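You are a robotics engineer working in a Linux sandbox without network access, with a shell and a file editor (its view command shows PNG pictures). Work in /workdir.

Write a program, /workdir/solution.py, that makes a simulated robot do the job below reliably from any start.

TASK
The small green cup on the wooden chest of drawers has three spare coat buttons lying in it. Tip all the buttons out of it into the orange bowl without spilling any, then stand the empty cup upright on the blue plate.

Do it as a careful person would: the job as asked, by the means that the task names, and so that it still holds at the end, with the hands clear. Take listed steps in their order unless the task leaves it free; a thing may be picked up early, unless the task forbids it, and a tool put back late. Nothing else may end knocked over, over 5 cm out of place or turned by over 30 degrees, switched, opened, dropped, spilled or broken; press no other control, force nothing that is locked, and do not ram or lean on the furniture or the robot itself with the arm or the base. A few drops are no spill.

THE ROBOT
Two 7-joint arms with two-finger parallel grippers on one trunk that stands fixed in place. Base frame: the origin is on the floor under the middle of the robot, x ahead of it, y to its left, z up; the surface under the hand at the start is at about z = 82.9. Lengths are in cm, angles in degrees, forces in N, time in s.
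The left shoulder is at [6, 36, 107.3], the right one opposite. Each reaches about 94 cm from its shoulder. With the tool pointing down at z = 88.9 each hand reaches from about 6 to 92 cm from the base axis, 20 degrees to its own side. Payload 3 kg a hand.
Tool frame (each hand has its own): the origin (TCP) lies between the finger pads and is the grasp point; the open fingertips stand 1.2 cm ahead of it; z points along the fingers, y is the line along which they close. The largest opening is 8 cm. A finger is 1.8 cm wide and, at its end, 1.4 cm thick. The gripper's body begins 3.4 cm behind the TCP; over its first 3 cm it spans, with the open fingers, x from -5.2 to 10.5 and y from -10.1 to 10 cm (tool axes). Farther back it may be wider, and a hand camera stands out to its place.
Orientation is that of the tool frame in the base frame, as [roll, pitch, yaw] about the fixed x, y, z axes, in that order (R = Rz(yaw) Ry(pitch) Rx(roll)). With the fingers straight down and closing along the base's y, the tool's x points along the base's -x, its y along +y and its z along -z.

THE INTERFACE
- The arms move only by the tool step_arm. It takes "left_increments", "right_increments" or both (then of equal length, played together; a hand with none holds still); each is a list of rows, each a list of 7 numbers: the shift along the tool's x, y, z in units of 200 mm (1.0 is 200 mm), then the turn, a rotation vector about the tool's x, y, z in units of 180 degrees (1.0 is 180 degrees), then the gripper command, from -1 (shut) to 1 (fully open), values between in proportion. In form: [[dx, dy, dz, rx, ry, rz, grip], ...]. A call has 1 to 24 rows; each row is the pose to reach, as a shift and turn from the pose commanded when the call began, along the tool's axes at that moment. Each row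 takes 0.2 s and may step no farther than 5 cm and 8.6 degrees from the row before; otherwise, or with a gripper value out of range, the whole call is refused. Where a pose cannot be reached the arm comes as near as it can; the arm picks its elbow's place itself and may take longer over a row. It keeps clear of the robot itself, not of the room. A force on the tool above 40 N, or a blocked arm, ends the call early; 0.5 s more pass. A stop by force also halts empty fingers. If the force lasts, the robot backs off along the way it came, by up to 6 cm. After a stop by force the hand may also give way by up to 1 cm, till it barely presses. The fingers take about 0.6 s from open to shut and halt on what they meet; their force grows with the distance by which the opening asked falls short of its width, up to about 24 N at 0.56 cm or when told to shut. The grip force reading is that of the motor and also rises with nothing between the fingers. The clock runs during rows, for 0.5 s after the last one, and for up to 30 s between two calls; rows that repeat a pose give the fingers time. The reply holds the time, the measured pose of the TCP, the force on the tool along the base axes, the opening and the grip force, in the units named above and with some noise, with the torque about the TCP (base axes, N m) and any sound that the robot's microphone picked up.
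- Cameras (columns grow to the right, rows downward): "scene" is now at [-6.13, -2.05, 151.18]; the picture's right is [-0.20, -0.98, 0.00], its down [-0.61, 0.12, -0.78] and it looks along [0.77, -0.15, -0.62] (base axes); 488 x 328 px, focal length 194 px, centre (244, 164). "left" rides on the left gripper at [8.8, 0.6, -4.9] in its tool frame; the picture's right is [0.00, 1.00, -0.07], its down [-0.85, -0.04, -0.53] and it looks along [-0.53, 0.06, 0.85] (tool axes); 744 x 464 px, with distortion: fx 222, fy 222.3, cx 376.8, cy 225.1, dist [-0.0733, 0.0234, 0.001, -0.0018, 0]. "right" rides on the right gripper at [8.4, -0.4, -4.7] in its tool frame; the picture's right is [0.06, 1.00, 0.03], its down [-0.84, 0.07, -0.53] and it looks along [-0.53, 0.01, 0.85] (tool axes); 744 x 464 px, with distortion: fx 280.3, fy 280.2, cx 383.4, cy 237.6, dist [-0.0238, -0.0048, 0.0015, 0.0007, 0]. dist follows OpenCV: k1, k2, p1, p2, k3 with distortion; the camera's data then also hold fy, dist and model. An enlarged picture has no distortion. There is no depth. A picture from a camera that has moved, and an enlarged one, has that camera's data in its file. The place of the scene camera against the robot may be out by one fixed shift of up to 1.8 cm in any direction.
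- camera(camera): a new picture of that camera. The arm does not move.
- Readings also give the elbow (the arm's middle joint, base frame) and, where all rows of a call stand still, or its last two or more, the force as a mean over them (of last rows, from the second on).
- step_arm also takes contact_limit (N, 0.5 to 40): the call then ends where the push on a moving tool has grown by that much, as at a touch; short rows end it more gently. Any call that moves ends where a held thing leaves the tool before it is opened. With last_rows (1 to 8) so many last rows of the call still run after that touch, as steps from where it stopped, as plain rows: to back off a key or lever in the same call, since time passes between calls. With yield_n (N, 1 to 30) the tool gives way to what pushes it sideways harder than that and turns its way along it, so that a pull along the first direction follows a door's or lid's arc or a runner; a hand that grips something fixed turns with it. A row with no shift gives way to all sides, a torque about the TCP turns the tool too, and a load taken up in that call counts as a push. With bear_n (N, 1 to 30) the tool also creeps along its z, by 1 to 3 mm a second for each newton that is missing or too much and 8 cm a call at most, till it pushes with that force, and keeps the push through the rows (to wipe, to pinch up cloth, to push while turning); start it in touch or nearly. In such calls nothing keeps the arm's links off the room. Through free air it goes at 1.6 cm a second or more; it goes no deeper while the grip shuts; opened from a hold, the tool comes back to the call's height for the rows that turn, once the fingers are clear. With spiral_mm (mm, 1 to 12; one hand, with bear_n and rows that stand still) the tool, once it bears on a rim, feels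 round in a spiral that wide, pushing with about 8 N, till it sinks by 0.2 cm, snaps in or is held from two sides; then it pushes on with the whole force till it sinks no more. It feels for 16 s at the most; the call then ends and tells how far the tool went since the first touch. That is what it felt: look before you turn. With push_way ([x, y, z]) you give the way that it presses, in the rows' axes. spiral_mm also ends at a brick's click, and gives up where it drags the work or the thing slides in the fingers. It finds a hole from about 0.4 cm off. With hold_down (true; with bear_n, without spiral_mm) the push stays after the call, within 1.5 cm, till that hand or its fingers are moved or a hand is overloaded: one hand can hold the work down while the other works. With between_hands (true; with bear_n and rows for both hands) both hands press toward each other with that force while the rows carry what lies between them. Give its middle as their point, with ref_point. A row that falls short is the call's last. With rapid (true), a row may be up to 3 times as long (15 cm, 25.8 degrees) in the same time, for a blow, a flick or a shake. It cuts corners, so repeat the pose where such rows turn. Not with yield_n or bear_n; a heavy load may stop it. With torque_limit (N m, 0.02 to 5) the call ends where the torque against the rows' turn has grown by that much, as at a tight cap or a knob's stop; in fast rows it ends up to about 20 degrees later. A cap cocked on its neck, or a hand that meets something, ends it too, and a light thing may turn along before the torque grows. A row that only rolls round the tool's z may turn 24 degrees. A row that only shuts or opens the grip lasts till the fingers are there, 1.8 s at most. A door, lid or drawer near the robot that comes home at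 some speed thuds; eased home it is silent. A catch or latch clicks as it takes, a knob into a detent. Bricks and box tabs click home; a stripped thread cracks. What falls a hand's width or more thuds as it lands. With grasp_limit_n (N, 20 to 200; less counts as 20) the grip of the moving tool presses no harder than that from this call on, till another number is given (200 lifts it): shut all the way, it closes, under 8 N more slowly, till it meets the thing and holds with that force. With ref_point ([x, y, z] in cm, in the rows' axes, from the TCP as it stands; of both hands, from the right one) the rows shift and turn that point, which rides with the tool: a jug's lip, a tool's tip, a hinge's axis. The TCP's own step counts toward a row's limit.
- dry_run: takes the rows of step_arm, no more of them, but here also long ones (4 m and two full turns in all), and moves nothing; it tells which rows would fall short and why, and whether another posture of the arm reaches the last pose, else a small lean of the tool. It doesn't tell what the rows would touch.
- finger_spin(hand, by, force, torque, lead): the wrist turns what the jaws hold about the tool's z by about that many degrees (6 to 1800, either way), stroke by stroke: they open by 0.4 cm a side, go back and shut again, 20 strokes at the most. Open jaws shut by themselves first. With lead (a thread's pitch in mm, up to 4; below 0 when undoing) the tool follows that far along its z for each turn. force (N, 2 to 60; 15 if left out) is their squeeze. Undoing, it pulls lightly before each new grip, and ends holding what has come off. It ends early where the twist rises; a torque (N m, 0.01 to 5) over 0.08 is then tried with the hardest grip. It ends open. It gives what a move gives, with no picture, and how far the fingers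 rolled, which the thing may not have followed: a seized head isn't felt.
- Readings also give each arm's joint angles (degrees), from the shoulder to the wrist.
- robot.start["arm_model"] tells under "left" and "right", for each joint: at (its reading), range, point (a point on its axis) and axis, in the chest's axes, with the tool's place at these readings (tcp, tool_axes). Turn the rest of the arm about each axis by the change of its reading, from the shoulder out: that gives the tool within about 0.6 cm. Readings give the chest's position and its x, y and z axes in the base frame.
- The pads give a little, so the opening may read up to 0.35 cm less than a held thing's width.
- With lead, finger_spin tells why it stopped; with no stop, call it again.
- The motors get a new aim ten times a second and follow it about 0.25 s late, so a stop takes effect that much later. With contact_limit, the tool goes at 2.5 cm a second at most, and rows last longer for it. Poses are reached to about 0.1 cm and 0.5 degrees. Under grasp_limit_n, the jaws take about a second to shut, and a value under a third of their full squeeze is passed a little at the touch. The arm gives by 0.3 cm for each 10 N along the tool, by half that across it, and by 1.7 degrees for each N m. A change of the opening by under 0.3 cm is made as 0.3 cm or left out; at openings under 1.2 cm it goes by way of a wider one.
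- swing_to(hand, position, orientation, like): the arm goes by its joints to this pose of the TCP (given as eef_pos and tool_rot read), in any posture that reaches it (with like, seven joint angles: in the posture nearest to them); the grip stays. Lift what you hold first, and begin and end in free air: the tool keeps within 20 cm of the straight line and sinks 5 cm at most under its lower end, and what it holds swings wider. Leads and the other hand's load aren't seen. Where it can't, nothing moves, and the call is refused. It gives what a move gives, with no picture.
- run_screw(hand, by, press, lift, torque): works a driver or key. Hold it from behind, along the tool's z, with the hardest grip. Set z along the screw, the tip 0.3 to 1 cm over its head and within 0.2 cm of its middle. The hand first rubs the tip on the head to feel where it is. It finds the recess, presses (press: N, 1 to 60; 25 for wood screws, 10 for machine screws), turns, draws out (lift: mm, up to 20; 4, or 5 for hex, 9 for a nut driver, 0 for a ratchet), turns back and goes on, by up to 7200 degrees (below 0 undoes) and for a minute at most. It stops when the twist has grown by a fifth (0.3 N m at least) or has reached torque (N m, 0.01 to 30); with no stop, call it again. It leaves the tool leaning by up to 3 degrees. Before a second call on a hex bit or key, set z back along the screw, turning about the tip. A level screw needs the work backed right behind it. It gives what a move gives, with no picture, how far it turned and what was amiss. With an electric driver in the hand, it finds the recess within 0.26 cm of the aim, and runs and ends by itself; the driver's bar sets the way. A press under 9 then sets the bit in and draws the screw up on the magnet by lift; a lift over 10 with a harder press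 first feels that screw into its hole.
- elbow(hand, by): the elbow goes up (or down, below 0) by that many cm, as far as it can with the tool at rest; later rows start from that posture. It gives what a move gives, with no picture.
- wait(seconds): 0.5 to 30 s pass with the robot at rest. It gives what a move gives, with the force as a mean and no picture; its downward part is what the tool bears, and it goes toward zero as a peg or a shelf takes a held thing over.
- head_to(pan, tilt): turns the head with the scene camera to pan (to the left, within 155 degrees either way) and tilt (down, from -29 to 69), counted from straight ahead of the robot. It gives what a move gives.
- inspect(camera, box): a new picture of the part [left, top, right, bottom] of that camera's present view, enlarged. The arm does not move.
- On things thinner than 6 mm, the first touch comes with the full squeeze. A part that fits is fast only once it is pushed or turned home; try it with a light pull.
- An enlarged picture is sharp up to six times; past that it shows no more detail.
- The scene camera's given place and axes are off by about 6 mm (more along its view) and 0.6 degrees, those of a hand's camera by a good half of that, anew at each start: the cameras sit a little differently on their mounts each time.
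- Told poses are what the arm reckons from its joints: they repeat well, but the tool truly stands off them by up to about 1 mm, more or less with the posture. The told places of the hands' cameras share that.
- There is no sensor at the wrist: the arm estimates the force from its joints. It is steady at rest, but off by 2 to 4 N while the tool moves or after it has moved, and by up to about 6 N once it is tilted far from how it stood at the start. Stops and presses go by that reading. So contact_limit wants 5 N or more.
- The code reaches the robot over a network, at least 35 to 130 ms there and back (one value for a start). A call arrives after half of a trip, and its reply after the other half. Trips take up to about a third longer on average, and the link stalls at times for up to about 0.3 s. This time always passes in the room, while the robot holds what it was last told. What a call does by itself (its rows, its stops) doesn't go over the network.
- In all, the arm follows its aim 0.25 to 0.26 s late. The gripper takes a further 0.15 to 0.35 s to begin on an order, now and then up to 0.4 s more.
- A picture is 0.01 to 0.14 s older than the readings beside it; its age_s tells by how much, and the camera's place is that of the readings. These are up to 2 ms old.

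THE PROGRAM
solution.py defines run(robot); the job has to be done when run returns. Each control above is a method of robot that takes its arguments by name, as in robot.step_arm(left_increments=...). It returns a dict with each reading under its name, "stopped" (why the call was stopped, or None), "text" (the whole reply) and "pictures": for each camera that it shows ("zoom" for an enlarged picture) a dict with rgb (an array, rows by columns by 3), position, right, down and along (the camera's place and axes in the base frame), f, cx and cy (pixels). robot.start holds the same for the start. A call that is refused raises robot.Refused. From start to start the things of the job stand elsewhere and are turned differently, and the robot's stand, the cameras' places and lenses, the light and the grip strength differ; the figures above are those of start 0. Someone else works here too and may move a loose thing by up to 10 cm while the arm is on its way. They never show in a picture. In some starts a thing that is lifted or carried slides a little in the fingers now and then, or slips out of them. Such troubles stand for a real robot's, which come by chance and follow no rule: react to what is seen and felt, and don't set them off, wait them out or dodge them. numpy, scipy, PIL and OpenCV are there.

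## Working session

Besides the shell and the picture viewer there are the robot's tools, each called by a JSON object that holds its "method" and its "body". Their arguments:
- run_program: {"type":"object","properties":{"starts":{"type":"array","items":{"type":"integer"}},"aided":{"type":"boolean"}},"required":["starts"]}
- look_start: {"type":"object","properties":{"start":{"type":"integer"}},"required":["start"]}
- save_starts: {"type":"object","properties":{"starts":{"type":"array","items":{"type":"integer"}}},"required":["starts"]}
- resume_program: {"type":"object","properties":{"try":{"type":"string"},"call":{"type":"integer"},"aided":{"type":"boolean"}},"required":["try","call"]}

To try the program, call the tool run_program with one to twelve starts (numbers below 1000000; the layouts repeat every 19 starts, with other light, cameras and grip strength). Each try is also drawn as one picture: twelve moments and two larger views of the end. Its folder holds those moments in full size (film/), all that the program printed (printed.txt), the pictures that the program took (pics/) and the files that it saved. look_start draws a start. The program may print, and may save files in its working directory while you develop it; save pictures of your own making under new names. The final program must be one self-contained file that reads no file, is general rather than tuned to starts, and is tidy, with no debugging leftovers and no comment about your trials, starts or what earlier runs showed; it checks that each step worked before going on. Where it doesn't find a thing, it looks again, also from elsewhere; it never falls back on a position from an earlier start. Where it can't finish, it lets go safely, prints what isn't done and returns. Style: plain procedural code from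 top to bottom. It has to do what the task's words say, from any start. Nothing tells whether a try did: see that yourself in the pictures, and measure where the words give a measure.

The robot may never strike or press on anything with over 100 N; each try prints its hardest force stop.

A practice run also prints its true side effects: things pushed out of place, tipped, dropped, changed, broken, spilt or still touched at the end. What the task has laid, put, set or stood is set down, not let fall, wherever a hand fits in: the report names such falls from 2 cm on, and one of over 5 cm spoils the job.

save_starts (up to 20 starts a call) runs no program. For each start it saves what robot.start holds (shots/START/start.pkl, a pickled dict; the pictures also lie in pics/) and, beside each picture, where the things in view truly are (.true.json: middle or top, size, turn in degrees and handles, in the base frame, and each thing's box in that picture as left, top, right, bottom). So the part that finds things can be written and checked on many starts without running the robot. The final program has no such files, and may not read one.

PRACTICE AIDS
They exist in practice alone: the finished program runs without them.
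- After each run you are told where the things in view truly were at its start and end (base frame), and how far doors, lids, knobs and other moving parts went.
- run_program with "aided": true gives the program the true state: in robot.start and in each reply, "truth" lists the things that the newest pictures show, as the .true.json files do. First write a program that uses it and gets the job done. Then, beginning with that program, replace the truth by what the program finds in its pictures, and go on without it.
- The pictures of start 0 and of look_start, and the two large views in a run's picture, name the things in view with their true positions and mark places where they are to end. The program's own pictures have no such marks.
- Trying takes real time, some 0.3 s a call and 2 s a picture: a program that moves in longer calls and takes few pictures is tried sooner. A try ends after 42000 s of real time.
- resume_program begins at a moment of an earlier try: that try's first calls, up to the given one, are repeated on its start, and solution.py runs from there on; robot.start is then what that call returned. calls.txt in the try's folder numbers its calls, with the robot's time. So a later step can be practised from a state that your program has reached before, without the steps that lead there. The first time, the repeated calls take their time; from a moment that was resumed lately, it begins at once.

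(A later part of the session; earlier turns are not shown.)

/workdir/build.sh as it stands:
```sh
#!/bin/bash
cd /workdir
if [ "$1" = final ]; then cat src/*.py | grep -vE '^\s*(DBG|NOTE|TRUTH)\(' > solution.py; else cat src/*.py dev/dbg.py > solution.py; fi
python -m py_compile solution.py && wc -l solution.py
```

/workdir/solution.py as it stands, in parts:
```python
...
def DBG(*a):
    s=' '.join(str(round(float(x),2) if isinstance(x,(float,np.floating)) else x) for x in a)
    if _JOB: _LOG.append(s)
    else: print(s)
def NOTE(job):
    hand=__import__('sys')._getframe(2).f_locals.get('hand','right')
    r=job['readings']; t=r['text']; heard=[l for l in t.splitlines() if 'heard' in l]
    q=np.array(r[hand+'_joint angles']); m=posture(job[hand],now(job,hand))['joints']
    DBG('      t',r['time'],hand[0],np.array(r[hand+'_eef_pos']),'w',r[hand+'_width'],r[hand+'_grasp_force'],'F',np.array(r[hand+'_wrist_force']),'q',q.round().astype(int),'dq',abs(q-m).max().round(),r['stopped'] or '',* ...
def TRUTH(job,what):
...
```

```bash
cd /workdir && ./build.sh final && wc -l solution.py && awk 'length>120' solution.py | wc -l; grep -c "DBG\|FAKE\|truth\|TRUTH\|NOTE(" solution.py; python -c "import ast;ast.parse(open('/workdir/solution.py').read())"; python -m pyflakes solution.py 2>/dev/null; sed -n 1,420p solution.py
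```

```text
1263 solution.py
1263 solution.py
0
0
"""Tip the buttons out of the green cup into the orange bowl, then stand the cup on the blue plate.

The hand cameras find the things and map what else stands on the chest. The cup is held by its
body. Where one grasp cannot serve for all of the job, the cup is stood on a free spot and taken
again; a cup that has slipped out is found and taken again too, also if it lies on its side.

Lengths are in cm and angles in degrees. A pose is a pair (place, rotation matrix), a path is such
a pair of arrays, and a hold is the pose of the tool in the cup's frame, which has its origin in
the foot, z toward the mouth and x toward the handle.
"""
import cv2
import numpy as np
from numpy.linalg import norm
from scipy import ndimage
from scipy.optimize import least_squares
from scipy.spatial import ConvexHull
from scipy.spatial.transform import Rotation, Slerp

UP = np.array([0.0, 0.0, 1.0])
FLAT = np.array([1.0, 1.0, 0.0])
INWARD = {"left": -1, "right": 1}
OTHER = {"left": "right", "right": "left"}
OPEN, SHUT = 1.0, -1.0
YAWS = np.arange(0.0, 360.0, 15.0)

ROUGH_TOP = 83.0    # first guess at the height of the chest's top, which is then measured
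ROUGH_SIZE = {"cup": (3.1, 6.5), "bowl": (6.6, 6.1), "plate": (9.5, 2.2)}    # radius, height
PLATE_FLOOR = 0.8   # height of the plate's well
HANDLE_DROOP = 23   # below level, when the cup lies on its side
BUTTON_RADIUS = 1.2
BUTTONS = 3
ROUNDS = 12         # how often the cup may be taken

LEANS = (0, 20, -20, -35, 43, -50)    # of the tool; above 0 its camera is on the lower side
POUR_LEAN = 43
RIGHTING_LEANS = (43, -62, -72)       # against the axis of a lying cup
BRINK = 97          # up to this tilt the buttons stay in the cup
TILTS = (142, 155)  # how far the cup is tipped at first, and if a button is still missing then
PAD = 0.3           # the middle of the finger pads lies this far ahead of the TCP
HOVER = 6.0         # the open fingers wait this far above a grasp
LIFT = 2.0          # the grasp is checked at this height
EXTRA_PICK = 3.0    # cost of taking the cup once more, in the units of strain()


# ---------------------------------------------------------------- geometry

def unit(v):
    return v / np.maximum(norm(v, axis=-1, keepdims=True), 1e-9)


def dot(a, b):
    return np.sum(a * b, axis=-1)


def spin(axis, angle, v):
    """Turn v about an axis that is square to it."""
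    t = np.radians(angle)[..., None]
    return np.cos(t) * v + np.sin(t) * np.cross(axis, v)


def heading(yaw):
    return spin(UP, yaw, np.array([1.0, 0.0, 0.0]))


def yaw_of(v):
    return np.degrees(np.arctan2(v[..., 1], v[..., 0]))


def angle_about(axis, a, b):
    return np.degrees(np.arctan2(dot(np.cross(a, b), axis), dot(a, b)))


def turned(yaw, pitch=0.0):
    angles = np.stack(np.broadcast_arrays(pitch, yaw), axis=-1)
    matrices = Rotation.from_euler("yz", angles.reshape(-1, 2), degrees=True).as_matrix()
    return matrices.reshape(angles.shape[:-1] + (3, 3))


def leaning(yaw, lean):
    """The tool pointing down, then swung by lean toward the heading yaw."""
    return turned(yaw, 180.0 - lean)


def combinations(*values):
    return [a.ravel() for a in np.meshgrid(*values, indexing="ij")]


def compose(outer, inner):
    return outer[0] + (outer[1] @ inner[0][..., None])[..., 0], outer[1] @ inner[1]


def inverse(pose):
    return -pose[1].T @ pose[0], pose[1].T


def raised(pose, by):
    return pose[0] + by * UP, pose[1]


def part(path, index):
    return path[0][index], path[1][index]


def line(a, b, count=12, long_way=False):
    """The straight path from pose a to pose b, turning about one fixed axis."""
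    t = np.linspace(0, 1, count)[:, None]
    turn = Rotation.from_matrix(b[1] @ a[1].T).as_rotvec()
    if long_way:
        turn = turn - 2 * np.pi * unit(turn)
    return a[0] + t * (b[0] - a[0]), Rotation.from_rotvec(t * turn).as_matrix() @ a[1]


def circle(radius, count=60):
    return radius * heading(np.linspace(0, 360, count, endpoint=False))


# ---------------------------------------------------------------- the arms

def tool_pose(readings, hand):
    rotation = Rotation.from_euler("xyz", readings[hand + "_tool_rot"], degrees=True)
    return np.array(readings[hand + "_eef_pos"]), rotation.as_matrix()


def read_arm(start, hand):
    """Link lengths, joint ranges, the camera's mount and balls (x, y, z, radius) round the hand."""
    model, camera = start["arm_model"][hand], start["pictures"][hand]
    points, axes = np.array(model["point"]), np.array(model["axis"])
    upper, crank, fore = norm(points[[1, 2, 4]] - points[3], axis=1)
    lens = compose(inverse(tool_pose(start, hand)), (camera["position"], camera_axes(camera)))
    balls = [(x, y, -4.6, 1.2) for x in (-0.9, 0.9) for y in np.linspace(-9, 9, 13)]
    balls += [(0, y, z, r) for y in np.linspace(-7.4, 7.4, 7) for z, r in ((-7, 2.7), (-9.5, 3.1))]
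    balls += [(-4.6, y, z, 0.8) for y in (-1.7, 0, 1.7) for z in (-5, -6.6, -8.2)]
    balls += [(0, s * y, z, 1.1) for s in (-1, 1) for y, z in ((4.7, 0.3), (5.3, -1.3), (6, -2.8))]
    balls += [(0, -6.5, -12.5, 3), (0, 6.5, -12.5, 3), (5, 0, -8.7, 1.3)]
    balls += [(0, 0, z, 4.8) for z in (-13.5, -19, -24.3)]
    balls += [(*(lens[0] - 1.9 * lens[1][:, 2]), 2.2)]
    return {"inward": INWARD[hand], "shoulder": points[0] + start["chest position"],
            "upper": upper, "upper_skew": np.degrees(np.arcsin(crank / upper)),
            "fore": fore, "fore_skew": np.degrees(np.arcsin(crank / fore)),
            "offset": norm(np.cross(points[6] - points[5], axes[6])),
            "length": abs(dot(model["tcp"] - points[5], axes[6])),
            "range": np.array(model["range"]), "lens": lens, "balls": np.array(balls)}


def posture(arm, pose):
    """Joint angles and wrist geometry that give these tool poses with the elbow up."""
    z, a, b = pose[1][..., 2], arm["upper"], arm["fore"]
    behind = pose[0] - arm["length"] * z - arm["shoulder"]
    wrist = aim = behind - 0.5 * arm["offset"] * unit(behind)
    for _ in range(12):
        wrist = wrist + 0.6 * (aim - wrist)
        span, out = norm(wrist, axis=-1), unit(wrist * FLAT)
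        d, rise = np.clip(span, 15, a + b - 0.3), np.arcsin(wrist[..., 2] / span)
        pitch = rise - np.arccos((b * b + d * d - a * a) / (2 * b * d)) - np.radians(arm["fore_skew"])
        fore = np.cos(pitch)[..., None] * out + np.sin(pitch)[..., None] * UP
        onward = behind - wrist + b * fore
        aside = unit(onward - dot(onward, z)[..., None] * z)
        aim = behind - arm["offset"] * aside
    hinge, side = np.cross(aside, z), arm["inward"]
    lift = np.degrees(rise + np.arccos((a * a + d * d - b * b) / (2 * a * d))) + arm["upper_skew"]
    lowest = arm["range"][6].mean() - 180
    roll = (side * angle_about(z, hinge, pose[1][..., 1]) - lowest) % 360 + lowest
    joints = np.stack([side * yaw_of(out), 90 - lift, 0 * lift, lift - np.degrees(pitch),
                       side * angle_about(fore, np.cross(UP, out), hinge),
                       angle_about(hinge, fore, z), roll], axis=-1)
    slack = np.where(norm(aim - wrist, axis=-1) < 0.3, a + b - span, 0.0)
    return {"joints": joints, "slack": slack, "wrist": wrist + arm["shoulder"],
            "fore": fore, "bulge": side * hinge}


def pose_at(arm, joints):
    """The inverse of posture()."""
    q, side = joints.T, arm["inward"]
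    across = heading(side * q[0] + 90)
    fore = spin(across, q[1] + q[3], UP)
    wrist = (arm["shoulder"] + arm["upper"] * spin(across, q[1] + arm["upper_skew"], UP)
             + arm["fore"] * spin(across, q[1] + q[3] - arm["fore_skew"], UP))
    hinge = spin(fore, side * q[4], across)
    z = spin(hinge, q[5], fore)
    y = spin(z, side * q[6], hinge)
    place = wrist + arm["offset"] * np.cross(z, hinge) + arm["length"] * z
    return place, np.stack([np.cross(y, z), y, z], axis=-1)


# ---------------------------------------------------------------- pictures

def camera_axes(picture):
    return np.stack([picture["right"], picture["down"], picture["along"]], axis=1)


def lens_of(picture):
    matrix = [[picture["f"], 0, picture["cx"] - 0.5],
              [0, picture.get("fy", picture["f"]), picture["cy"] - 0.5], [0, 0, 1]]
    return np.array(matrix), np.array(picture.get("dist", np.zeros(5)), float)


def project(picture, points):
    matrix, (k1, k2, p1, p2, k3) = lens_of(picture)
    local = (points - picture["position"]) @ camera_axes(picture)
    slope = local[..., :2] / np.maximum(local[..., 2:], 1e-3)
    x, y = np.moveaxis(np.clip(slope, -2, 2), -1, 0)
    rr = np.minimum(x * x + y * y, 3.5)
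    skew = np.stack([2 * p1 * x * y + p2 * (rr + 2 * x * x), 2 * p2 * x * y + p1 * (rr + 2 * y * y)], -1)
    bent = slope * (1 + rr * (k1 + rr * (k2 + rr * k3)))[..., None] + skew
    return bent * matrix.diagonal()[:2] + matrix[:2, 2]


def sample(picture, image, points):
    """The image's values where these points appear, and whether they are in view."""
    u, v = np.moveaxis(np.round(project(picture, points)).astype(int), -1, 0)
    rows, columns = image.shape[:2]
    seen = (u >= 0) & (u < columns) & (v >= 0) & (v < rows)
    return image[np.clip(v, 0, rows - 1), np.clip(u, 0, columns - 1)], seen


def shows(picture, mask, points):
    return np.logical_and(*sample(picture, mask, points))


def on_level(picture, slope, z):
    ray = camera_axes(picture) @ [*slope, 1.0]
    return picture["position"] + ray * (z - picture["position"][2]) / min(ray[2], -1e-3)


def white_of(picture):
    """The camera's colour cast, from the palest part of a picture that shows the wall."""
    pixels = picture["rgb"][::3, ::3].reshape(-1, 3).astype(float)
    pixels = pixels[pixels.max(axis=1) < 250]
    palest = pixels[pixels.min(axis=1) >= np.percentile(pixels.min(axis=1), 80)]
    return np.median(unit(palest), axis=0) * np.sqrt(3)


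def developed(job, camera, picture):
    """Add white-balanced log colours: red over green, green over blue, the blue's level, the cup's hue."""
    smooth = cv2.GaussianBlur(picture["rgb"].astype(np.float32), (0, 0), 0.8)
    r, g, b = np.moveaxis(np.log(smooth / job["white"][camera] + 6), -1, 0)
    green = np.minimum(g - b, 1.0) - 2 * abs(r - g + 0.03)
    return dict(picture, camera=camera, red=r - g, yellow=g - b, light=b, green=green)


def take(job, camera):
    return developed(job, camera, job["robot"].camera(camera=camera)["pictures"][camera])


def enlarge(job, picture, middle, radius):
    """An enlarged picture of a ball in the camera's present view; the same picture if that is no gain."""
    corners = middle + radius * np.stack(combinations(*[(-0.8, 0.8)] * 3), axis=1)
    pixels = np.clip(project(picture, corners), 0, picture["rgb"].shape[1::-1]).astype(int)
    low, high = pixels.min(axis=0), pixels.max(axis=0)
    if min(high - low) < 12 or high[1] - low[1] > 0.6 * len(picture["rgb"]):
        return picture
    reply = job["robot"].inspect(camera=picture["camera"], box=low.tolist() + high.tolist())
    return developed(job, picture["camera"], reply["pictures"]["zoom"])


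# ---------------------------------------------------------------- finding the things

def find_dish(picture, name, near, within):
    """The bowl or plate by its round rim: (share of the rim that shows, place of the foot)."""
    radius, height = ROUGH_SIZE[name]
    warmth = picture["red"] + picture["yellow"]
    if name == "plate":
        inside, outside = warmth < -0.3, warmth > -0.3
    else:
        inside = (abs(warmth) < 0.4) & (picture["light"] > np.percentile(picture["light"], 15) + 0.3)
        orange = np.exp(picture["light"]) * np.expm1(warmth) * (picture["red"] > 0.1)
        outside = ndimage.maximum_filter((warmth > 0.45) & (orange > 12), 3)
    steps = np.arange(-within, within, 0.3)
    pad = int(radius / 0.3) + 4
    steps = np.r_[steps[0] + 0.3 * np.arange(-pad, 0), steps, steps[-1] + 0.3 * np.arange(1, pad + 1)]
    grid = near + np.stack(np.meshgrid(steps, steps, [height], indexing="ij"), axis=-1)[:, :, 0]
    inside, outside = shows(picture, inside, grid), shows(picture, outside, grid)

    def shifted(mask, by):
        i, j = pad + np.round(by[:2] / 0.3).astype(int)
        return mask[i:i - 2 * pad, j:j - 2 * pad]

    share = np.mean([shifted(inside, (radius - 1.5) * way) & shifted(inside, (radius - 0.7) * way)
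                     & (shifted(outside, (radius + 0.2) * way) | shifted(outside, (radius + 0.6) * way))
                     for way in circle(1.0, 48)], axis=0)
    peak = np.unravel_index(ndimage.gaussian_filter(share, 1.0).argmax(), share.shape)
    return share[peak], grid[pad:, pad:][peak] - height * UP


def cup_rings(scale):
    radius, height = ROUGH_SIZE["cup"]
    return scale * np.concatenate([circle(radius - 0.3), circle(radius) + 0.3 * UP,
                                   circle(radius) + height * UP])


def cup_pose(place, handle, side):
    """The cup standing on a place (side 0), or lying on it with the mouth left (1) or right (-1) of the handle."""
    radius, height = ROUGH_SIZE["cup"]
    axes = turned(handle, HANDLE_DROOP * abs(side)) @ Rotation.from_euler("x", -90 * side, degrees=True).as_matrix()
    return place + abs(side) * (radius * UP - height / 2 * axes[..., 2]), axes


def cup_points(place, handle, side, scale):
    foot, axes = cup_pose(place, handle, side)
    return foot + cup_rings(scale) @ axes.T


def green_outlines(picture):
    for level in (0.15, 0.3, 0.45, 0.6):
        mask = cv2.morphologyEx((picture["green"] > level).astype(np.uint8), cv2.MORPH_CLOSE, np.ones((3, 3)))
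        for contour in cv2.findContours(mask, cv2.RETR_LIST, cv2.CHAIN_APPROX_NONE)[0]:
            if cv2.contourArea(contour, oriented=True) < -60:
                yield contour[:, 0]


def slopes_of(picture, outline):
    """Ray slopes of an outline, without the stretches along the picture's border."""
    inner = ((outline > 1) & (outline < np.array(picture["rgb"].shape[1::-1]) - 2)).all(axis=1)
    pixels = outline[inner][::1 + len(outline) // 250] if inner.any() else outline
    return cv2.undistortPoints(pixels[:, None].astype(float), *lens_of(picture))[:, 0]


def encloses(picture, outline, point):
    return cv2.pointPolygonTest(cv2.convexHull(outline), project(picture, point).tolist(), False) > 0


def misfit(picture, slopes, points, mount=np.zeros(6)):
    """How far rays pass outside the silhouette of these points, given an error of the camera's mount."""
    local = (points - picture["position"]) @ camera_axes(picture) - mount[:3]
    local = local @ Rotation.from_rotvec(mount[3:], degrees=True).as_matrix()
    edges = ConvexHull(local[:, :2] / np.maximum(local[:, 2:], 1.0)).equations
    return (slopes @ edges[:, :2].T + edges[:, 2]).max(axis=1) * local[:, 2].mean()


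def softened(errors, scale):
    """Residuals that weigh like a few measurements and give little weight to the handle or glints."""
    return np.sign(errors) * np.sqrt(np.log1p((errors / scale) ** 2) * 20 / len(errors))


def fit_outline(picture, outline, points_for, count):
    """Lay the silhouette of points_for(x) on an outline, with x small: (share of its edge that is met, x)."""
    slopes, x = slopes_of(picture, outline), np.zeros(count)
    for softness in (0.4, 0.12):
        x = least_squares(lambda v: np.r_[softened(misfit(picture, slopes, points_for(v)), softness), v],
                          x, max_nfev=15).x
    pixels = np.clip(project(picture, points_for(x)), -3000, 3000).round().astype(np.int32)
    leeway = 3 + 0.35 * picture["f"] / norm(points_for(x).mean(axis=0) - picture["position"])
    seen, edge = np.zeros((2,) + picture["green"].shape, np.uint8)
    cv2.polylines(seen, [outline], True, 1, int(leeway))
    cv2.polylines(edge, [cv2.convexHull(pixels)], True, 1)
    return (seen & edge).sum() / max(edge.sum(), 1), x


def find_cup(picture, near, within, handle=0.0, side=0):
    """The cup's body: (share of its edge that shows, place, slopes of the outline, heading if it lies)."""
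    radius, height = ROUGH_SIZE["cup"]
    spread, best = np.array([2.0, 2.0, 0.7]), (0.0, near, None, handle)
    for outline in green_outlines(picture):
        slopes, foot = slopes_of(picture, outline), near
        if not encloses(picture, outline, near + height / 2 * UP):
            foot = on_level(picture, slopes.mean(axis=0), near[2] + height / 2) - height / 2 * UP
        size = cv2.contourArea(cv2.convexHull(slopes.astype(np.float32)))
        size *= dot(foot - picture["position"], picture["along"]) ** 2 / (np.pi * radius ** 2)
        if norm(foot - near) < within and 0.5 < size < 8:
            share, x = fit_outline(picture, outline, lambda v: cup_points(
                foot + spread * v[:3], handle + 20 * side * v[3], side, 1 + 0.02 * v[4]), 5)
            if share > best[0] + 0.12:    # a later, tighter outline may be the rim's inner edge
                best = (share, foot + spread * x[:3] * FLAT, slopes, handle + 20 * side * x[3])
    return best


def sight(picture, name, near, within):
    return find_cup(picture, near, within)[:2] if name == "cup" else find_dish(picture, name, near, within)


def locate(pictures, name, near, within):
    """The place at which the pictures agree best on seeing this thing; None unless two of them do."""
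    most, place = 1.05, None
    for _, guess in [sight(picture, name, near, within) for picture in pictures]:
        scores, places = map(np.array, zip(*[sight(picture, name, guess, 6) for picture in pictures]))
        scores[scores < (0.6 if name == "cup" else 0.4)] = 0
        if scores.sum() > most:
            distances = norm([picture["position"] - guess for picture in pictures], axis=1)
            most, place = scores.sum(), np.average(places, axis=0, weights=(scores / distances) ** 4)
    return place


def fit_cup(views, place, handle, side):
    """Place, heading and scale of the cup's body from all its outlines; the cameras may sit slightly off."""
    spread = np.r_[5, 5, 1.5, 10 * side, 0.012, np.full(12, 0.33)]
    guess = np.r_[place, handle, 1.0, np.zeros(12)]

    def residuals(x, softness):
        value = guess + x * spread
        mounts = {"left": value[5:11], "right": value[11:]}
        points = cup_points(value[:3], value[3], side, value[4])
        return np.concatenate([softened(misfit(picture, slopes, points, mounts[picture["camera"]]), softness)
                               for picture, slopes in views] + [x])

    x = np.zeros(len(guess))
    for softness in (0.3, 0.08):
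        x = least_squares(residuals, x, args=(softness,), max_nfev=25).x
    value = guess + x * spread
    return value[:3], value[3], value[4]


def find_handle(pictures, foot):
    """The heading at which a standing cup's handle falls on green in all pictures."""
    yaws = np.arange(0.0, 360.0, 2.0)
    points = foot + cup_balls(1.0)[-6:-1, :3] @ turned(yaws).transpose(0, 2, 1)
    green = [np.clip(sample(picture, picture["green"], points)[0], 0, 0.4) for picture in pictures]
    return yaws[ndimage.gaussian_filter1d(np.mean(green, axis=(0, 2)), 2, mode="wrap").argmax()]


def find_lying_cup(picture, near):
    """(place, handle, side) of a lying cup, seen from above. Its handle sits nearer the mouth than the foot."""
    fits = [find_cup(picture, near, 13, yaw, 1) for yaw in range(0, 180, 30)]
    share, place, _, yaw = max(fits, key=lambda fit: fit[0])
    out, along = combinations(np.linspace(4.6, 6.2, 17), np.linspace(-3.2, 3.2, 65))
    for handle in (yaw, yaw + 180):
        middle = place + ROUGH_SIZE["cup"][0] * UP
        points = middle + np.c_[out, along, 0 * out] @ turned(handle, HANDLE_DROOP).T
        green = shows(picture, picture["green"] > 0.15, points)
        if share > 0.7 and green.mean() > 0.2 and abs(along[green].mean()) > 0.04:
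            return place, handle, np.sign(along[green].mean())
```

```bash
cd /workdir && sed -n 420,860p solution.py
```

```text
            return place, handle, np.sign(along[green].mean())
    raise RuntimeError("it cannot be made out how the cup stands or lies")


def cup_shift(picture, pose, rings, spread):
    """The cup from close by: (share of its edge that shows, how far it is off this pose along its own axes)."""
    def points(x):
        return pose[0] + (rings + spread * x) @ pose[1].T

    fits = [fit_outline(picture, outline, points, 3) for outline in green_outlines(picture)
            if encloses(picture, outline, points(np.zeros(3)).mean(axis=0))]
    share, x = max(fits + [(0.0, np.zeros(3))], key=lambda fit: fit[0])
    return share, spread * x * (share > 0.4)


def count_buttons(picture, bowl):
    """Lay button-sized discs, which may overlap, over whatever is dark or coloured on the bowl's white floor."""
    steps = np.arange(-6, 6.01, 0.1)
    grid = np.stack(np.meshgrid(steps, steps, [1.2], indexing="ij"), axis=-1)[:, :, 0]
    radius, height = ROUGH_SIZE["bowl"]
    rays = picture["position"] - bowl - grid
    through_rim = grid + rays * (height - 1.2) / rays[..., 2:]
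    colours, seen = sample(picture, np.dstack([picture[k] for k in ("red", "yellow", "light")]), bowl + grid)
    floor = seen & (norm(through_rim[..., :2], axis=-1) < radius - 1) & (norm(grid[..., :2], axis=-1) < 5)
    if not floor.any():
        return 0
    change = colours - np.median(colours[floor], axis=0)
    marked = floor & ((norm(change[..., :2], axis=-1) > 0.3) | (change[..., 2] < -0.7))
    marked = ndimage.binary_opening(marked, iterations=2).astype(np.float32)
    disc = (norm(grid[48:-48, 48:-48, :2], axis=-1) < BUTTON_RADIUS).astype(np.float32)
    fits = cv2.filter2D(marked, -1, disc / disc.sum()) > 0.75
    count = 0
    while True:
        gain = cv2.filter2D(marked, -1, disc / disc.sum()) * fits
        if gain.max() < 0.18:
            return count
        count += 1
        marked[norm(grid - grid.reshape(-1, 3)[gain.argmax()], axis=-1) < BUTTON_RADIUS + 0.15] = 0


# ---------------------------------------------------------------- the map of the chest's top

def remember_view(job, picture):
    """Keep a hand camera's picture with masks of what looks like the top's wood and what is black."""
    around = np.concatenate([job[name] + circle(ROUGH_SIZE[name][0] + gap)
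                             for name in ROUGH_SIZE for gap in (2, 4, 6)])
    colours = np.dstack([picture[k] for k in ("red", "yellow", "light")])
    values, seen = sample(picture, colours, around)
    values = values[seen & (values[:, 0] > 0.15)]
    if len(values) < 30:
        return
    red, yellow, light = usual = np.median(values, axis=0)
    brighter = (colours - usual).sum(axis=-1)
    reddish = picture["red"] > 0.5 * red
    wood = reddish & (picture["light"] < light + 0.6) & (picture["yellow"] < yellow + 0.4) & (brighter > -1)
    wood = cv2.erode(cv2.medianBlur(wood.astype(np.uint8), 3), np.ones((3, 3))) > 0
    job["views"].append(dict(picture, wood=wood, black=~reddish & (brighter < 0.1)))


def any_view_shows(job, kind, points):
    return np.any([shows(view, view[kind], points) for view in job["views"]], axis=0)


def cells(rows, columns):
    return np.stack(np.meshgrid(np.arange(rows), np.arange(columns), [0.0], indexing="ij"), -1)[:, :, 0]


def largest_patch(mask):
    labels, count = ndimage.label(mask)
    if count == 0:
        raise RuntimeError("the top of the chest is not in view")
    return labels == np.bincount(labels[mask]).argmax()


def find_back_edge(job):
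    """The frame of a 1 cm grid on the top whose row 80 lies along the back edge, by the wall."""
    middle = np.append(np.mean([job[name][:2] for name in ROUGH_SIZE], axis=0), job["top"])
    points = middle + cells(121, 121) - [60, 60, 0]
    wood = largest_patch(ndimage.binary_opening(any_view_shows(job, "wood", points), np.ones((3, 3))))
    rim = points[wood & ~ndimage.binary_erosion(wood)] - middle
    yaws = yaw_of(middle) + np.arange(-70, 70, 0.5)
    depths = rim[norm(rim, axis=1) < 55] @ heading(yaws).T
    farthest = np.percentile(depths, 98, axis=0)
    best = (depths > farthest - 1.2).sum(axis=0).argmax()
    axes = turned(yaws[best])
    return middle + axes @ [farthest[best] - 80, -90, 0], axes


def map_room(job, pictures):
    """Space is free where a camera looks through it onto bare wood; the rest may hold something."""
    for picture in pictures:
        remember_view(job, picture)
    origin, axes = find_back_edge(job)
    points = origin + cells(81, 181) @ axes.T
    wood = any_view_shows(job, "wood", points)
    sprawl = 1.2 * abs(job["side"])
    footprints = [(job["cup"], 4.5 + sprawl), (job["cup"] + 5 * heading(job["handle"]), 2.8 + sprawl),
                  (job["bowl"], 8.5), (job["plate"], 11.5)]
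    known = np.any([norm((points - foot)[..., :2], axis=-1) < r for foot, r in footprints], axis=0)
    across = largest_patch((wood | known)[45:78].mean(axis=0) > 0.25)
    overhead = [v for v in job["views"] if dot(v["position"] - origin, axes[:, 0]) > 35] or job["views"]
    wooden, seen = np.moveaxis([sample(v, v["wood"], points[:, across]) for v in overhead], 1, 0)
    solid = ((wooden | known[:, across]) & seen).sum(axis=(0, 2)) > 0.45 * seen.sum(axis=(0, 2))
    solid[60:] = True
    top = np.outer(largest_patch(solid), across)
    inland = ndimage.distance_transform_edt(top) - ndimage.distance_transform_edt(~top)
    top = ndimage.binary_erosion(top)
    top[79:] = False
    covered = top & ~wood & ~known
    free = any_view_shows(job, "wood", points[covered][:, None] + np.arange(33)[:, None] * UP)
    free[:, 30:] = True
    heights = np.zeros(top.shape)
    heights[covered] = (free[:, :-2] & free[:, 1:-1] & free[:, 2:]).argmax(axis=1)
    heights[-1, 0] = 1
    black = ndimage.binary_closing(covered & any_view_shows(job, "black", points), np.ones((3, 3)))
    depth = ndimage.distance_transform_edt(black)
    if depth.max() > 5.5:    # the wide black foot of a table lamp, whose shade the map cannot show
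        job["lamp"] = points.reshape(-1, 3)[depth.argmax()]
    job["room"] = {"origin": origin, "axes": axes, "inland": inland,
                   "distance": ndimage.distance_transform_edt(np.arange(45) >= heights[..., None]) - 0.7,
                   "spots": points[::3, ::3][ndimage.distance_transform_edt(top)[::3, ::3] > 7]}


# ---------------------------------------------------------------- planning

def cup_balls(scale):
    """Balls round the cup in its own frame; the last seven are the handle."""
    body = [(*(point + z * UP), 0.8) for z in (0.7, 3.25, 5.8) for point in circle(2.4, 10)]
    handle = [(x, 0, 3.7 + z, 0.55) for x, z in zip((4.2, 5.3, 6.1, 6.45, 6.1, 5.3, 4.2),
                                                   (1.65, 1.55, 0.9, 0, -0.9, -1.55, -1.65))]
    return scale * np.array(body + handle)


def resting_pose(job):
    return cup_pose(job["cup"], job["handle"], job["side"])


def hold_for(job, hand, yaw, lean):
    """The pads on either side of the cup's axis, as deep as palm and camera allow; yaw counts from the handle."""
    radius, height = job["scale"] * np.array(ROUGH_SIZE["cup"])
    slant, rotation, balls = np.radians(np.abs(lean)), leaning(yaw, lean), job[hand]["balls"]
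    depth = np.minimum(3.0, (3.05 + PAD - radius * np.sin(slant)) / np.cos(slant))
    lowest = (rotation[..., 2, :] @ (balls[:, :3] - PAD * UP).T - balls[:, 3]).min(axis=-1)
    return np.maximum(height - depth, 1.0 - lowest)[..., None] * UP - PAD * rotation[..., 2], rotation


def handle_cost(job, hand, holds):
    """The cost of the hand's coming close to the cup's handle in these holds."""
    balls, handle = job[hand]["balls"], cup_balls(job["scale"])[-7:]
    middles = holds[0][:, None] + balls[:, :3] @ holds[1].transpose(0, 2, 1)
    gaps = norm(middles[:, :, None] - handle[:, :3], axis=-1) - balls[:, 3:] - handle[:, 3]
    return shortfall(gaps.min(axis=(1, 2)), 0.7, 1.5)


def distance_to_things(job, points, columns):
    """Distance to the mapped things, the wall, the dishes and more columns (foot, radius, from, to)."""
    room = job["room"]
    local = np.moveaxis((points - room["origin"]) @ room["axes"], -1, 0)
    distance = ndimage.map_coordinates(room["distance"], local, order=1, mode="nearest")
    distance = np.minimum(distance, 78.5 - local[0])
    columns = columns + [(job["bowl"], 7.1, -9, 6.1), (job["plate"], 9.6, -9, 2.2)]
    if "lamp" in job:
        columns += [(job["lamp"], 7, 0, 40), (job["lamp"], 17, 38, 70)]
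    for foot, radius, low, high in columns:
        aside = np.hypot(points[..., 0] - foot[0], points[..., 1] - foot[1]) - radius
        beyond = abs(local[2] - (low + high) / 2) - (high - low) / 2
        outside = np.hypot(np.maximum(aside, 0), np.maximum(beyond, 0))
        distance = np.minimum(distance, outside + np.minimum(np.maximum(aside, beyond), 0))
    return distance


def distance_to_edge(job, points):
    """How far points lie within the top's front and side edges."""
    local = np.moveaxis((points - job["room"]["origin"]) @ job["room"]["axes"], -1, 0)
    return ndimage.map_coordinates(job["room"]["inland"], local[:2], order=1, mode="nearest")


def shortfall(value, least, ample):
    """0 where a margin is ample, rising to 4 at the least that will do, and 100 or more below that."""
    lack = np.maximum(ample - value, 0) / (ample - least)
    return np.where(lack > 1, 100 * lack, 4 * lack ** 2)


def strain(job, hand, poses, hold=None, standing_cup=False):
    """How awkward tool poses are for the arm and how near to things; 100 or more where they won't do."""
    arm = job[hand]
    stance = posture(arm, poses)
    joints = stance["joints"]
    play = np.minimum(joints - arm["range"][:, 0], arm["range"][:, 1] - joints).min(axis=-1)
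    cost = shortfall(stance["slack"], 1.0, 2.5) + shortfall(play, 6, 22) + shortfall(joints[..., 5], 12, 28)
    able = cost < 100
    balls = arm["balls"]
    if hold is not None:
        cup = cup_balls(job["scale"])
        balls = np.r_[balls, np.c_[(cup[:, :3] - hold[0]) @ hold[1], cup[:, 3]]]
    back, aside, thick = np.array([(0, 0, 6.8), (0, 8, 6.8), (8, 8.5, 6), (16, 5, 6.5), (25, 0, 8)]).T
    wrist, fore, bulge = (stance[k][able][:, None] for k in ("wrist", "fore", "bulge"))
    middles = np.concatenate([poses[0][able][:, None] + balls[:, :3] @ poses[1][able].transpose(0, 2, 1),
                              wrist - back[:, None] * fore + aside[:, None] * bulge], axis=1)
    radii = np.r_[balls[:, 3], thick]
    columns = [(rest_pose(job, OTHER[hand])[0] - [8, 0, 0], 17, 32, 75)]
    if standing_cup:
        rim = job["cup"][2] - job["top"] + 6.5
        columns += [(job["cup"], 3.2, -9, rim), (job["cup"] + 5.3 * heading(job["handle"]), 1.7, -9, rim)]
    gaps = np.minimum(distance_to_things(job, middles, columns) - radii,
                      2.5 * (middles[..., 2] - job["top"] - radii))
    cost[able] += shortfall(gaps.min(axis=1), 0.6, 2.5)
    if hold is not None:
        cost += 0.04 * np.maximum(13 - distance_to_edge(job, poses[0]), 0) ** 2
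    return np.where(able, cost, 1000 + cost)


def access_cost(job, hand, grasps):
    """The strain at and just above a standing cup, and a little more if something hangs over the arm."""
    low, hover, high = (strain(job, hand, raised(grasps, by)) for by in (0, HOVER + 1, 18))
    return np.maximum(low, hover) + 1.5 * ((high > 100) & (high < 1000))


def rest_pose(job, hand):
    """Out of the other arm's way and off the wall, with the camera on the dishes."""
    place, room = np.array([46.0, -40.0 * INWARD[hand], job["top"] + 40]), job["room"]
    place -= max(dot(place - room["origin"], room["axes"][:, 0]) - 56, 0) * room["axes"][:, 0]
    return place, leaning(yaw_of((job["bowl"] + job["plate"]) / 2 - place), 15.0)


def joint_travel(job, hand, poses, origin):
    return abs(posture(job[hand], poses)["joints"] - posture(job[hand], origin)["joints"]).sum(axis=-1)


def ways_across(job, hand, a, b):
    """(cost, path) for a swing by the joints, and for straight and bent lines that turn either way."""
    arm, hump = job[hand], np.sin(np.linspace(0, np.pi, 40))[:, None] * job["room"]["axes"][:, 0]
    yield 0.0, pose_at(arm, np.linspace(posture(arm, a)["joints"], posture(arm, b)["joints"], 40))
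    for long_way, bend in zip(*combinations((0, 1), (0, -8, 8, -16))):
        places, rotations = line(a, b, 40, long_way)
        yield 1.5 * long_way + 0.04 * abs(bend), (places + bend * hump, rotations)


def find_route(job, hand, start, goal, hold=None):
    """(cost, paths) to a level, across and on to the goal. A held cup stays low and, where it can, upright."""
    best, (low, high) = (np.inf, None), sorted([start[0][2], goal[0][2]])
    levels = np.unique(np.maximum(job["top"] + np.array([0, 11, 14, 17, 21, 26, 33, 40]), low))
    for floor, ceiling in [(z, max(z, high)) for z in levels] + [(z, z) for z in levels[levels < high - 5]]:
        detour = 1.0 * (ceiling < high) + 0.01 * max(ceiling - high, 0)
        if hold is not None:
            detour += np.polyval([0.03, 0.2, 0], max(ceiling - high, 0))
        if detour >= best[0]:
            continue
        a, b = (raised(end, np.clip(end[0][2], floor, ceiling) - end[0][2]) for end in (start, goal))
        extras, crossings = zip(*ways_across(job, hand, a, b))
        routes = [[line(start, a), crossing, line(b, goal)] for crossing in crossings]
        poses = tuple(np.array([np.concatenate([leg[k] for leg in route]) for route in routes]) for k in (0, 1))
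        costs = strain(job, hand, poses, hold, standing_cup=hold is None)
        easing = (np.diff(costs, prepend=np.inf) <= 1e-6) & ((costs < 100) | (norm(poses[0] - start[0], axis=-1) < 5))
        costs[:, :-1][np.minimum.accumulate(easing[:, :-1], axis=1)] = 0    # a tight place may be left
        costs = costs.max(axis=1) + extras + detour
        if hold is not None:
            tilts = tilt_of(poses, hold)
            needed = np.maximum(tilts[:, 0], tilts[:, -1])
            costs += shortfall(needed - tilts.max(axis=1), np.clip(needed - 90, -25, -2), 0)
        if costs.min() < best[0]:
            best = (costs.min(), routes[costs.argmin()])
    return best


def choose(job, hand, start, goals, costs, hold=None):
    """Of the cheapest goals, the best one with its route: (cost, index, paths)."""
    best = (np.inf, None, None)
    costs = costs + 0.004 * joint_travel(job, hand, goals, start)
    ranks = costs.copy()
    for _ in range(8):
        index = ranks.argmin()
        if ranks[index] > min(best[0] - 0.7, 100):
            break
        cost, paths = find_route(job, hand, start, part(goals, index), hold)
        if cost >= 100:    # goals like this one are likely blocked too
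            ranks += 2.0 * (joint_travel(job, hand, goals, part(goals, index)) < 90)
        elif cost + costs[index] < min(best[0], 100):
            best = (cost + costs[index], index, paths)
        ranks[index] = np.inf
    return best


def viewpoints(job, hand, target, height, hold):
    """Tool poses that look down on the target, and their costs. A held cup hides half of the picture."""
    arm, (best_pitch, leeway) = job[hand], (-32, 7.0) if hold is None else (-6, 3.5)
    yaw, lean, back = combinations(YAWS, best_pitch + np.array([0, -10, 10]), np.arange(0, 31, 2.5))
    rotations = leaning(yaw, lean)
    offsets = height * UP + back[:, None] * unit((arm["shoulder"] - target) * FLAT)
    poses = target + offsets - rotations @ arm["lens"][0], rotations
    pitch = np.degrees(np.arctan2(dot(-offsets, rotations[..., 0]), dot(-offsets, rotations[..., 2])))
    return poses, 0.3 * back + ((pitch - best_pitch) / leeway) ** 2 + strain(job, hand, poses, hold)


def tilt_of(poses, hold):
    return np.degrees(np.arccos(np.clip(poses[1][..., 2, :] @ hold[1][2], -1, 1)))


def pour_options(job, hand, hold, final_tilt):
    """(costs, paths) that turn the cup from upright to final_tilt with its lip low over the bowl."""
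    radius, height = job["scale"] * np.array(ROUGH_SIZE["cup"])
    mouth, axis = (height * UP - hold[0]) @ hold[1], hold[1][2]
    homeward = unit((job[hand]["shoulder"] - job["bowl"]) * FLAT)

    def over_bowl(rotations, offset, early_offset):
        """The buttons fly on a little, so the lip stays 2 cm short of the bowl's middle."""
        up = rotations @ axis
        tilt = np.degrees(np.arccos(np.clip(up[..., 2:], -1, 1)))
        beyond = radius * unit(up[..., 2:] * up - UP) + 2 * unit(up * FLAT)
        aim = (rotations @ mouth + np.minimum(tilt / 80, 1) * beyond) * FLAT
        return job["bowl"] - aim + offset + np.clip((100 - tilt) / 60, 0, 1) * early_offset

    short, yaw, roll, rise = combinations(range(4), np.arange(0, 360, 7.5), (-12, 0, 12), (7, 7.7, 8.4, 9.3, 10.5))
    ends = leaning(yaw, POUR_LEAN - final_tilt) @ turned(roll)
    offsets = np.outer(short, homeward) + np.outer(ROUGH_SIZE["bowl"][1] + rise, UP)
    extra = short ** 2 + 1.5 * (rise - 7) + 0.03 * abs(roll)
    costs = extra + strain(job, hand, (over_bowl(ends, offsets, 0), ends), hold)
    best_of_yaw = costs.reshape(-1, 15).argmin(axis=1) + np.arange(0, len(costs), 15)
    likely = [row[np.argsort(costs[row])[:14]] for row in best_of_yaw.reshape(4, -1)]
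    end, first_yaw, pull, lift = combinations(np.ravel(likely), YAWS, (0, 7), (0, 2))
    early_offsets = np.outer(pull, homeward) + np.outer(lift, UP)
    firsts = leaning(first_yaw, POUR_LEAN)
    turns = Rotation.from_matrix(ends[end] @ firsts.transpose(0, 2, 1)).as_rotvec()
    extra = extra[end] + 0.05 * pull + 0.3 * lift + 0.5 * norm(turns, axis=1)
    chosen = np.arange(len(end))
    for shares, keep in (([0.45], 700), ([0, 0.3, 0.6, 0.8], 160), (np.linspace(0, 1, 25), 40)):
        steps = turns[chosen, None] * np.array(shares)[:, None]
        rotations = Rotation.from_rotvec(steps.reshape(-1, 3)).as_matrix().reshape(len(chosen), -1, 3, 3)
        rotations = rotations @ firsts[chosen, None]
        paths = over_bowl(rotations, offsets[end[chosen], None], early_offsets[chosen, None]), rotations
        costs = extra[chosen] + strain(job, hand, paths, hold).max(axis=1)
        order = np.argsort(costs)[:keep]
        chosen = chosen[order]
    return costs[order], part(paths, order)


def choose_pour(job, hand, hold, start, final_tilt):
    """(cost, path of the tipping, paths to where it begins)."""
    costs, paths = pour_options(job, hand, hold, final_tilt)
    cost, index, route = choose(job, hand, start, part(paths, np.s_[:, 0]), costs, hold)
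    return cost, None if index is None else part(paths, index), route


def plate_stands(job):
    """Poses of the cup in the plate's well, and their costs."""
    shifts = np.r_[[np.zeros(3)], circle(1.0, 6)]
    index, yaw = combinations(np.arange(len(shifts)), YAWS)
    return (job["plate"] + shifts[index] + PLATE_FLOOR * UP, turned(yaw)), 1.5 * norm(shifts[index], axis=1)


def free_stands(job, taker=None, leans=LEANS, next_pose=None):
    """Poses of the cup on free spots of the top, and what it costs the taker to go on from each."""
    spots = job["room"]["spots"]
    spots = spots[distance_to_things(job, spots, []) > 6]
    index, yaw = combinations(np.arange(len(spots)), YAWS)
    stands = spots[index], turned(yaw)
    crowding = shortfall(distance_to_things(job, stands[0] + 6 * heading(yaw) + 2 * UP, []), 2, 4)
    if taker is None:
        return stands, crowding
    options = []
    for lean in leans:
        grasps = compose(stands, hold_for(job, taker, 0.0, np.array(lean)))
        costs = strain(job, taker, grasps) + 0.006 * joint_travel(job, taker, grasps, next_pose)
        handle = handle_cost(job, taker, hold_for(job, taker, YAWS, np.full(len(YAWS), lean)))
        options += [np.roll(costs.reshape(len(spots), -1), -k, axis=1).ravel() + handle[k]
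                    for k in range(len(YAWS))]
    return stands, crowding + np.min(options, axis=0)


def choose_stand(job, hand, hold, start, stands, costs):
    """Where to set the held cup down: (cost, paths to just above that place)."""
    usable = np.argsort(costs)[:1500]
    stands, costs = part(stands, usable), costs[usable]
    goals = compose(stands, hold)
    costs = costs + access_cost(job, hand, goals) + 0.02 * norm(goals[0] - start[0], axis=1)
    cost, _, paths = choose(job, hand, start, raised(goals, 4), costs, hold)
    return cost, paths


def handover_stands(job):
    """Free spots, with the cost of doing the rest of the job from each with the better hand."""
    stands, costs = free_stands(job)
    options = [costs + 1000]
    for hand in INWARD:
        for lean in (0, 20, POUR_LEAN) if job["poured"] else (POUR_LEAN,):
            hold = hold_for(job, hand, 0.0, np.array(lean))
            cost, pose = plate_cost(job, hand, hold)
            if not job["poured"]:
                pours, paths = pour_options(job, hand, hold, TILTS[0])
                cost, pose = pours[0] + min(cost, 2 * EXTRA_PICK), part(paths, (0, 0))
            if cost < 100:
                options.append(cost + free_stands(job, hand, (lean,), pose)[1])
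    return stands, np.min(options, axis=0) + EXTRA_PICK * (1 + job["handovers"])


def plate_cost(job, hand, hold):
    """The least strain with which this hold stands the cup on the plate, and the tool's pose then."""
    stands, costs = plate_stands(job)
    poses = compose(stands, hold)
    costs = costs + access_cost(job, hand, poses)
    return costs.min(), part(poses, costs.argmin())


def plan_pick(job):
    """How to take the cup: (hand, hold, whether that grasp serves for the next step of the job)."""
    yaw, lean = combinations(np.arange(0, 360, 7.5), RIGHTING_LEANS if job["side"] else LEANS)
    handover = handover_stands(job)
    best = (100, None)
    for hand in INWARD:
        holds = hold_for(job, hand, yaw, lean)
        grasps = compose(resting_pose(job), holds)
        failures = sum(norm(holds[1] - rotation, axis=(1, 2)) < 0.6 for rotation in job["tried"][hand])
        costs = handle_cost(job, hand, holds) + 1.5 * access_cost(job, hand, grasps) + failures ** 3
        order = np.argsort(costs + 0.001 * joint_travel(job, hand, grasps, rest_pose(job, hand)))
        sectors = np.c_[lean, yaw // np.where(lean == POUR_LEAN, 45, 180)]
        for i in order[np.sort(np.unique(sectors[order], axis=0, return_index=True)[1])]:
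            hold, start, plans = part(holds, i), raised(part(grasps, i), LIFT), [best]
            if costs[i] > best[0] - 1.5:
                break
            if find_route(job, hand, rest_pose(job, hand), raised(part(grasps, i), HOVER))[0] >= 100:
                continue
            if job["poured"]:
                cost = choose_stand(job, hand, hold, start, *plate_stands(job))[0]
                plans.append((costs[i] + cost, (hand, hold, True)))
            elif lean[i] == POUR_LEAN:
                cost = choose_pour(job, hand, hold, start, TILTS[0])[0]
                cost += min(plate_cost(job, hand, hold)[0], 2 * EXTRA_PICK)
                plans.append((costs[i] + cost, (hand, hold, True)))
            if costs[i] + handover[1].min() < min(plan[0] for plan in plans) - 1.5:
                cost = choose_stand(job, hand, hold, start, *handover)[0]
                plans.append((costs[i] + cost, (hand, hold, False)))
            best = min(plans, key=lambda plan: plan[0])
    if best[1] is None:
        job["dead ends"] += 1
        raise RuntimeError("no clear way to take the cup and go on with it")
    return best[1]


# ---------------------------------------------------------------- moving

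def now(job, hand):
```

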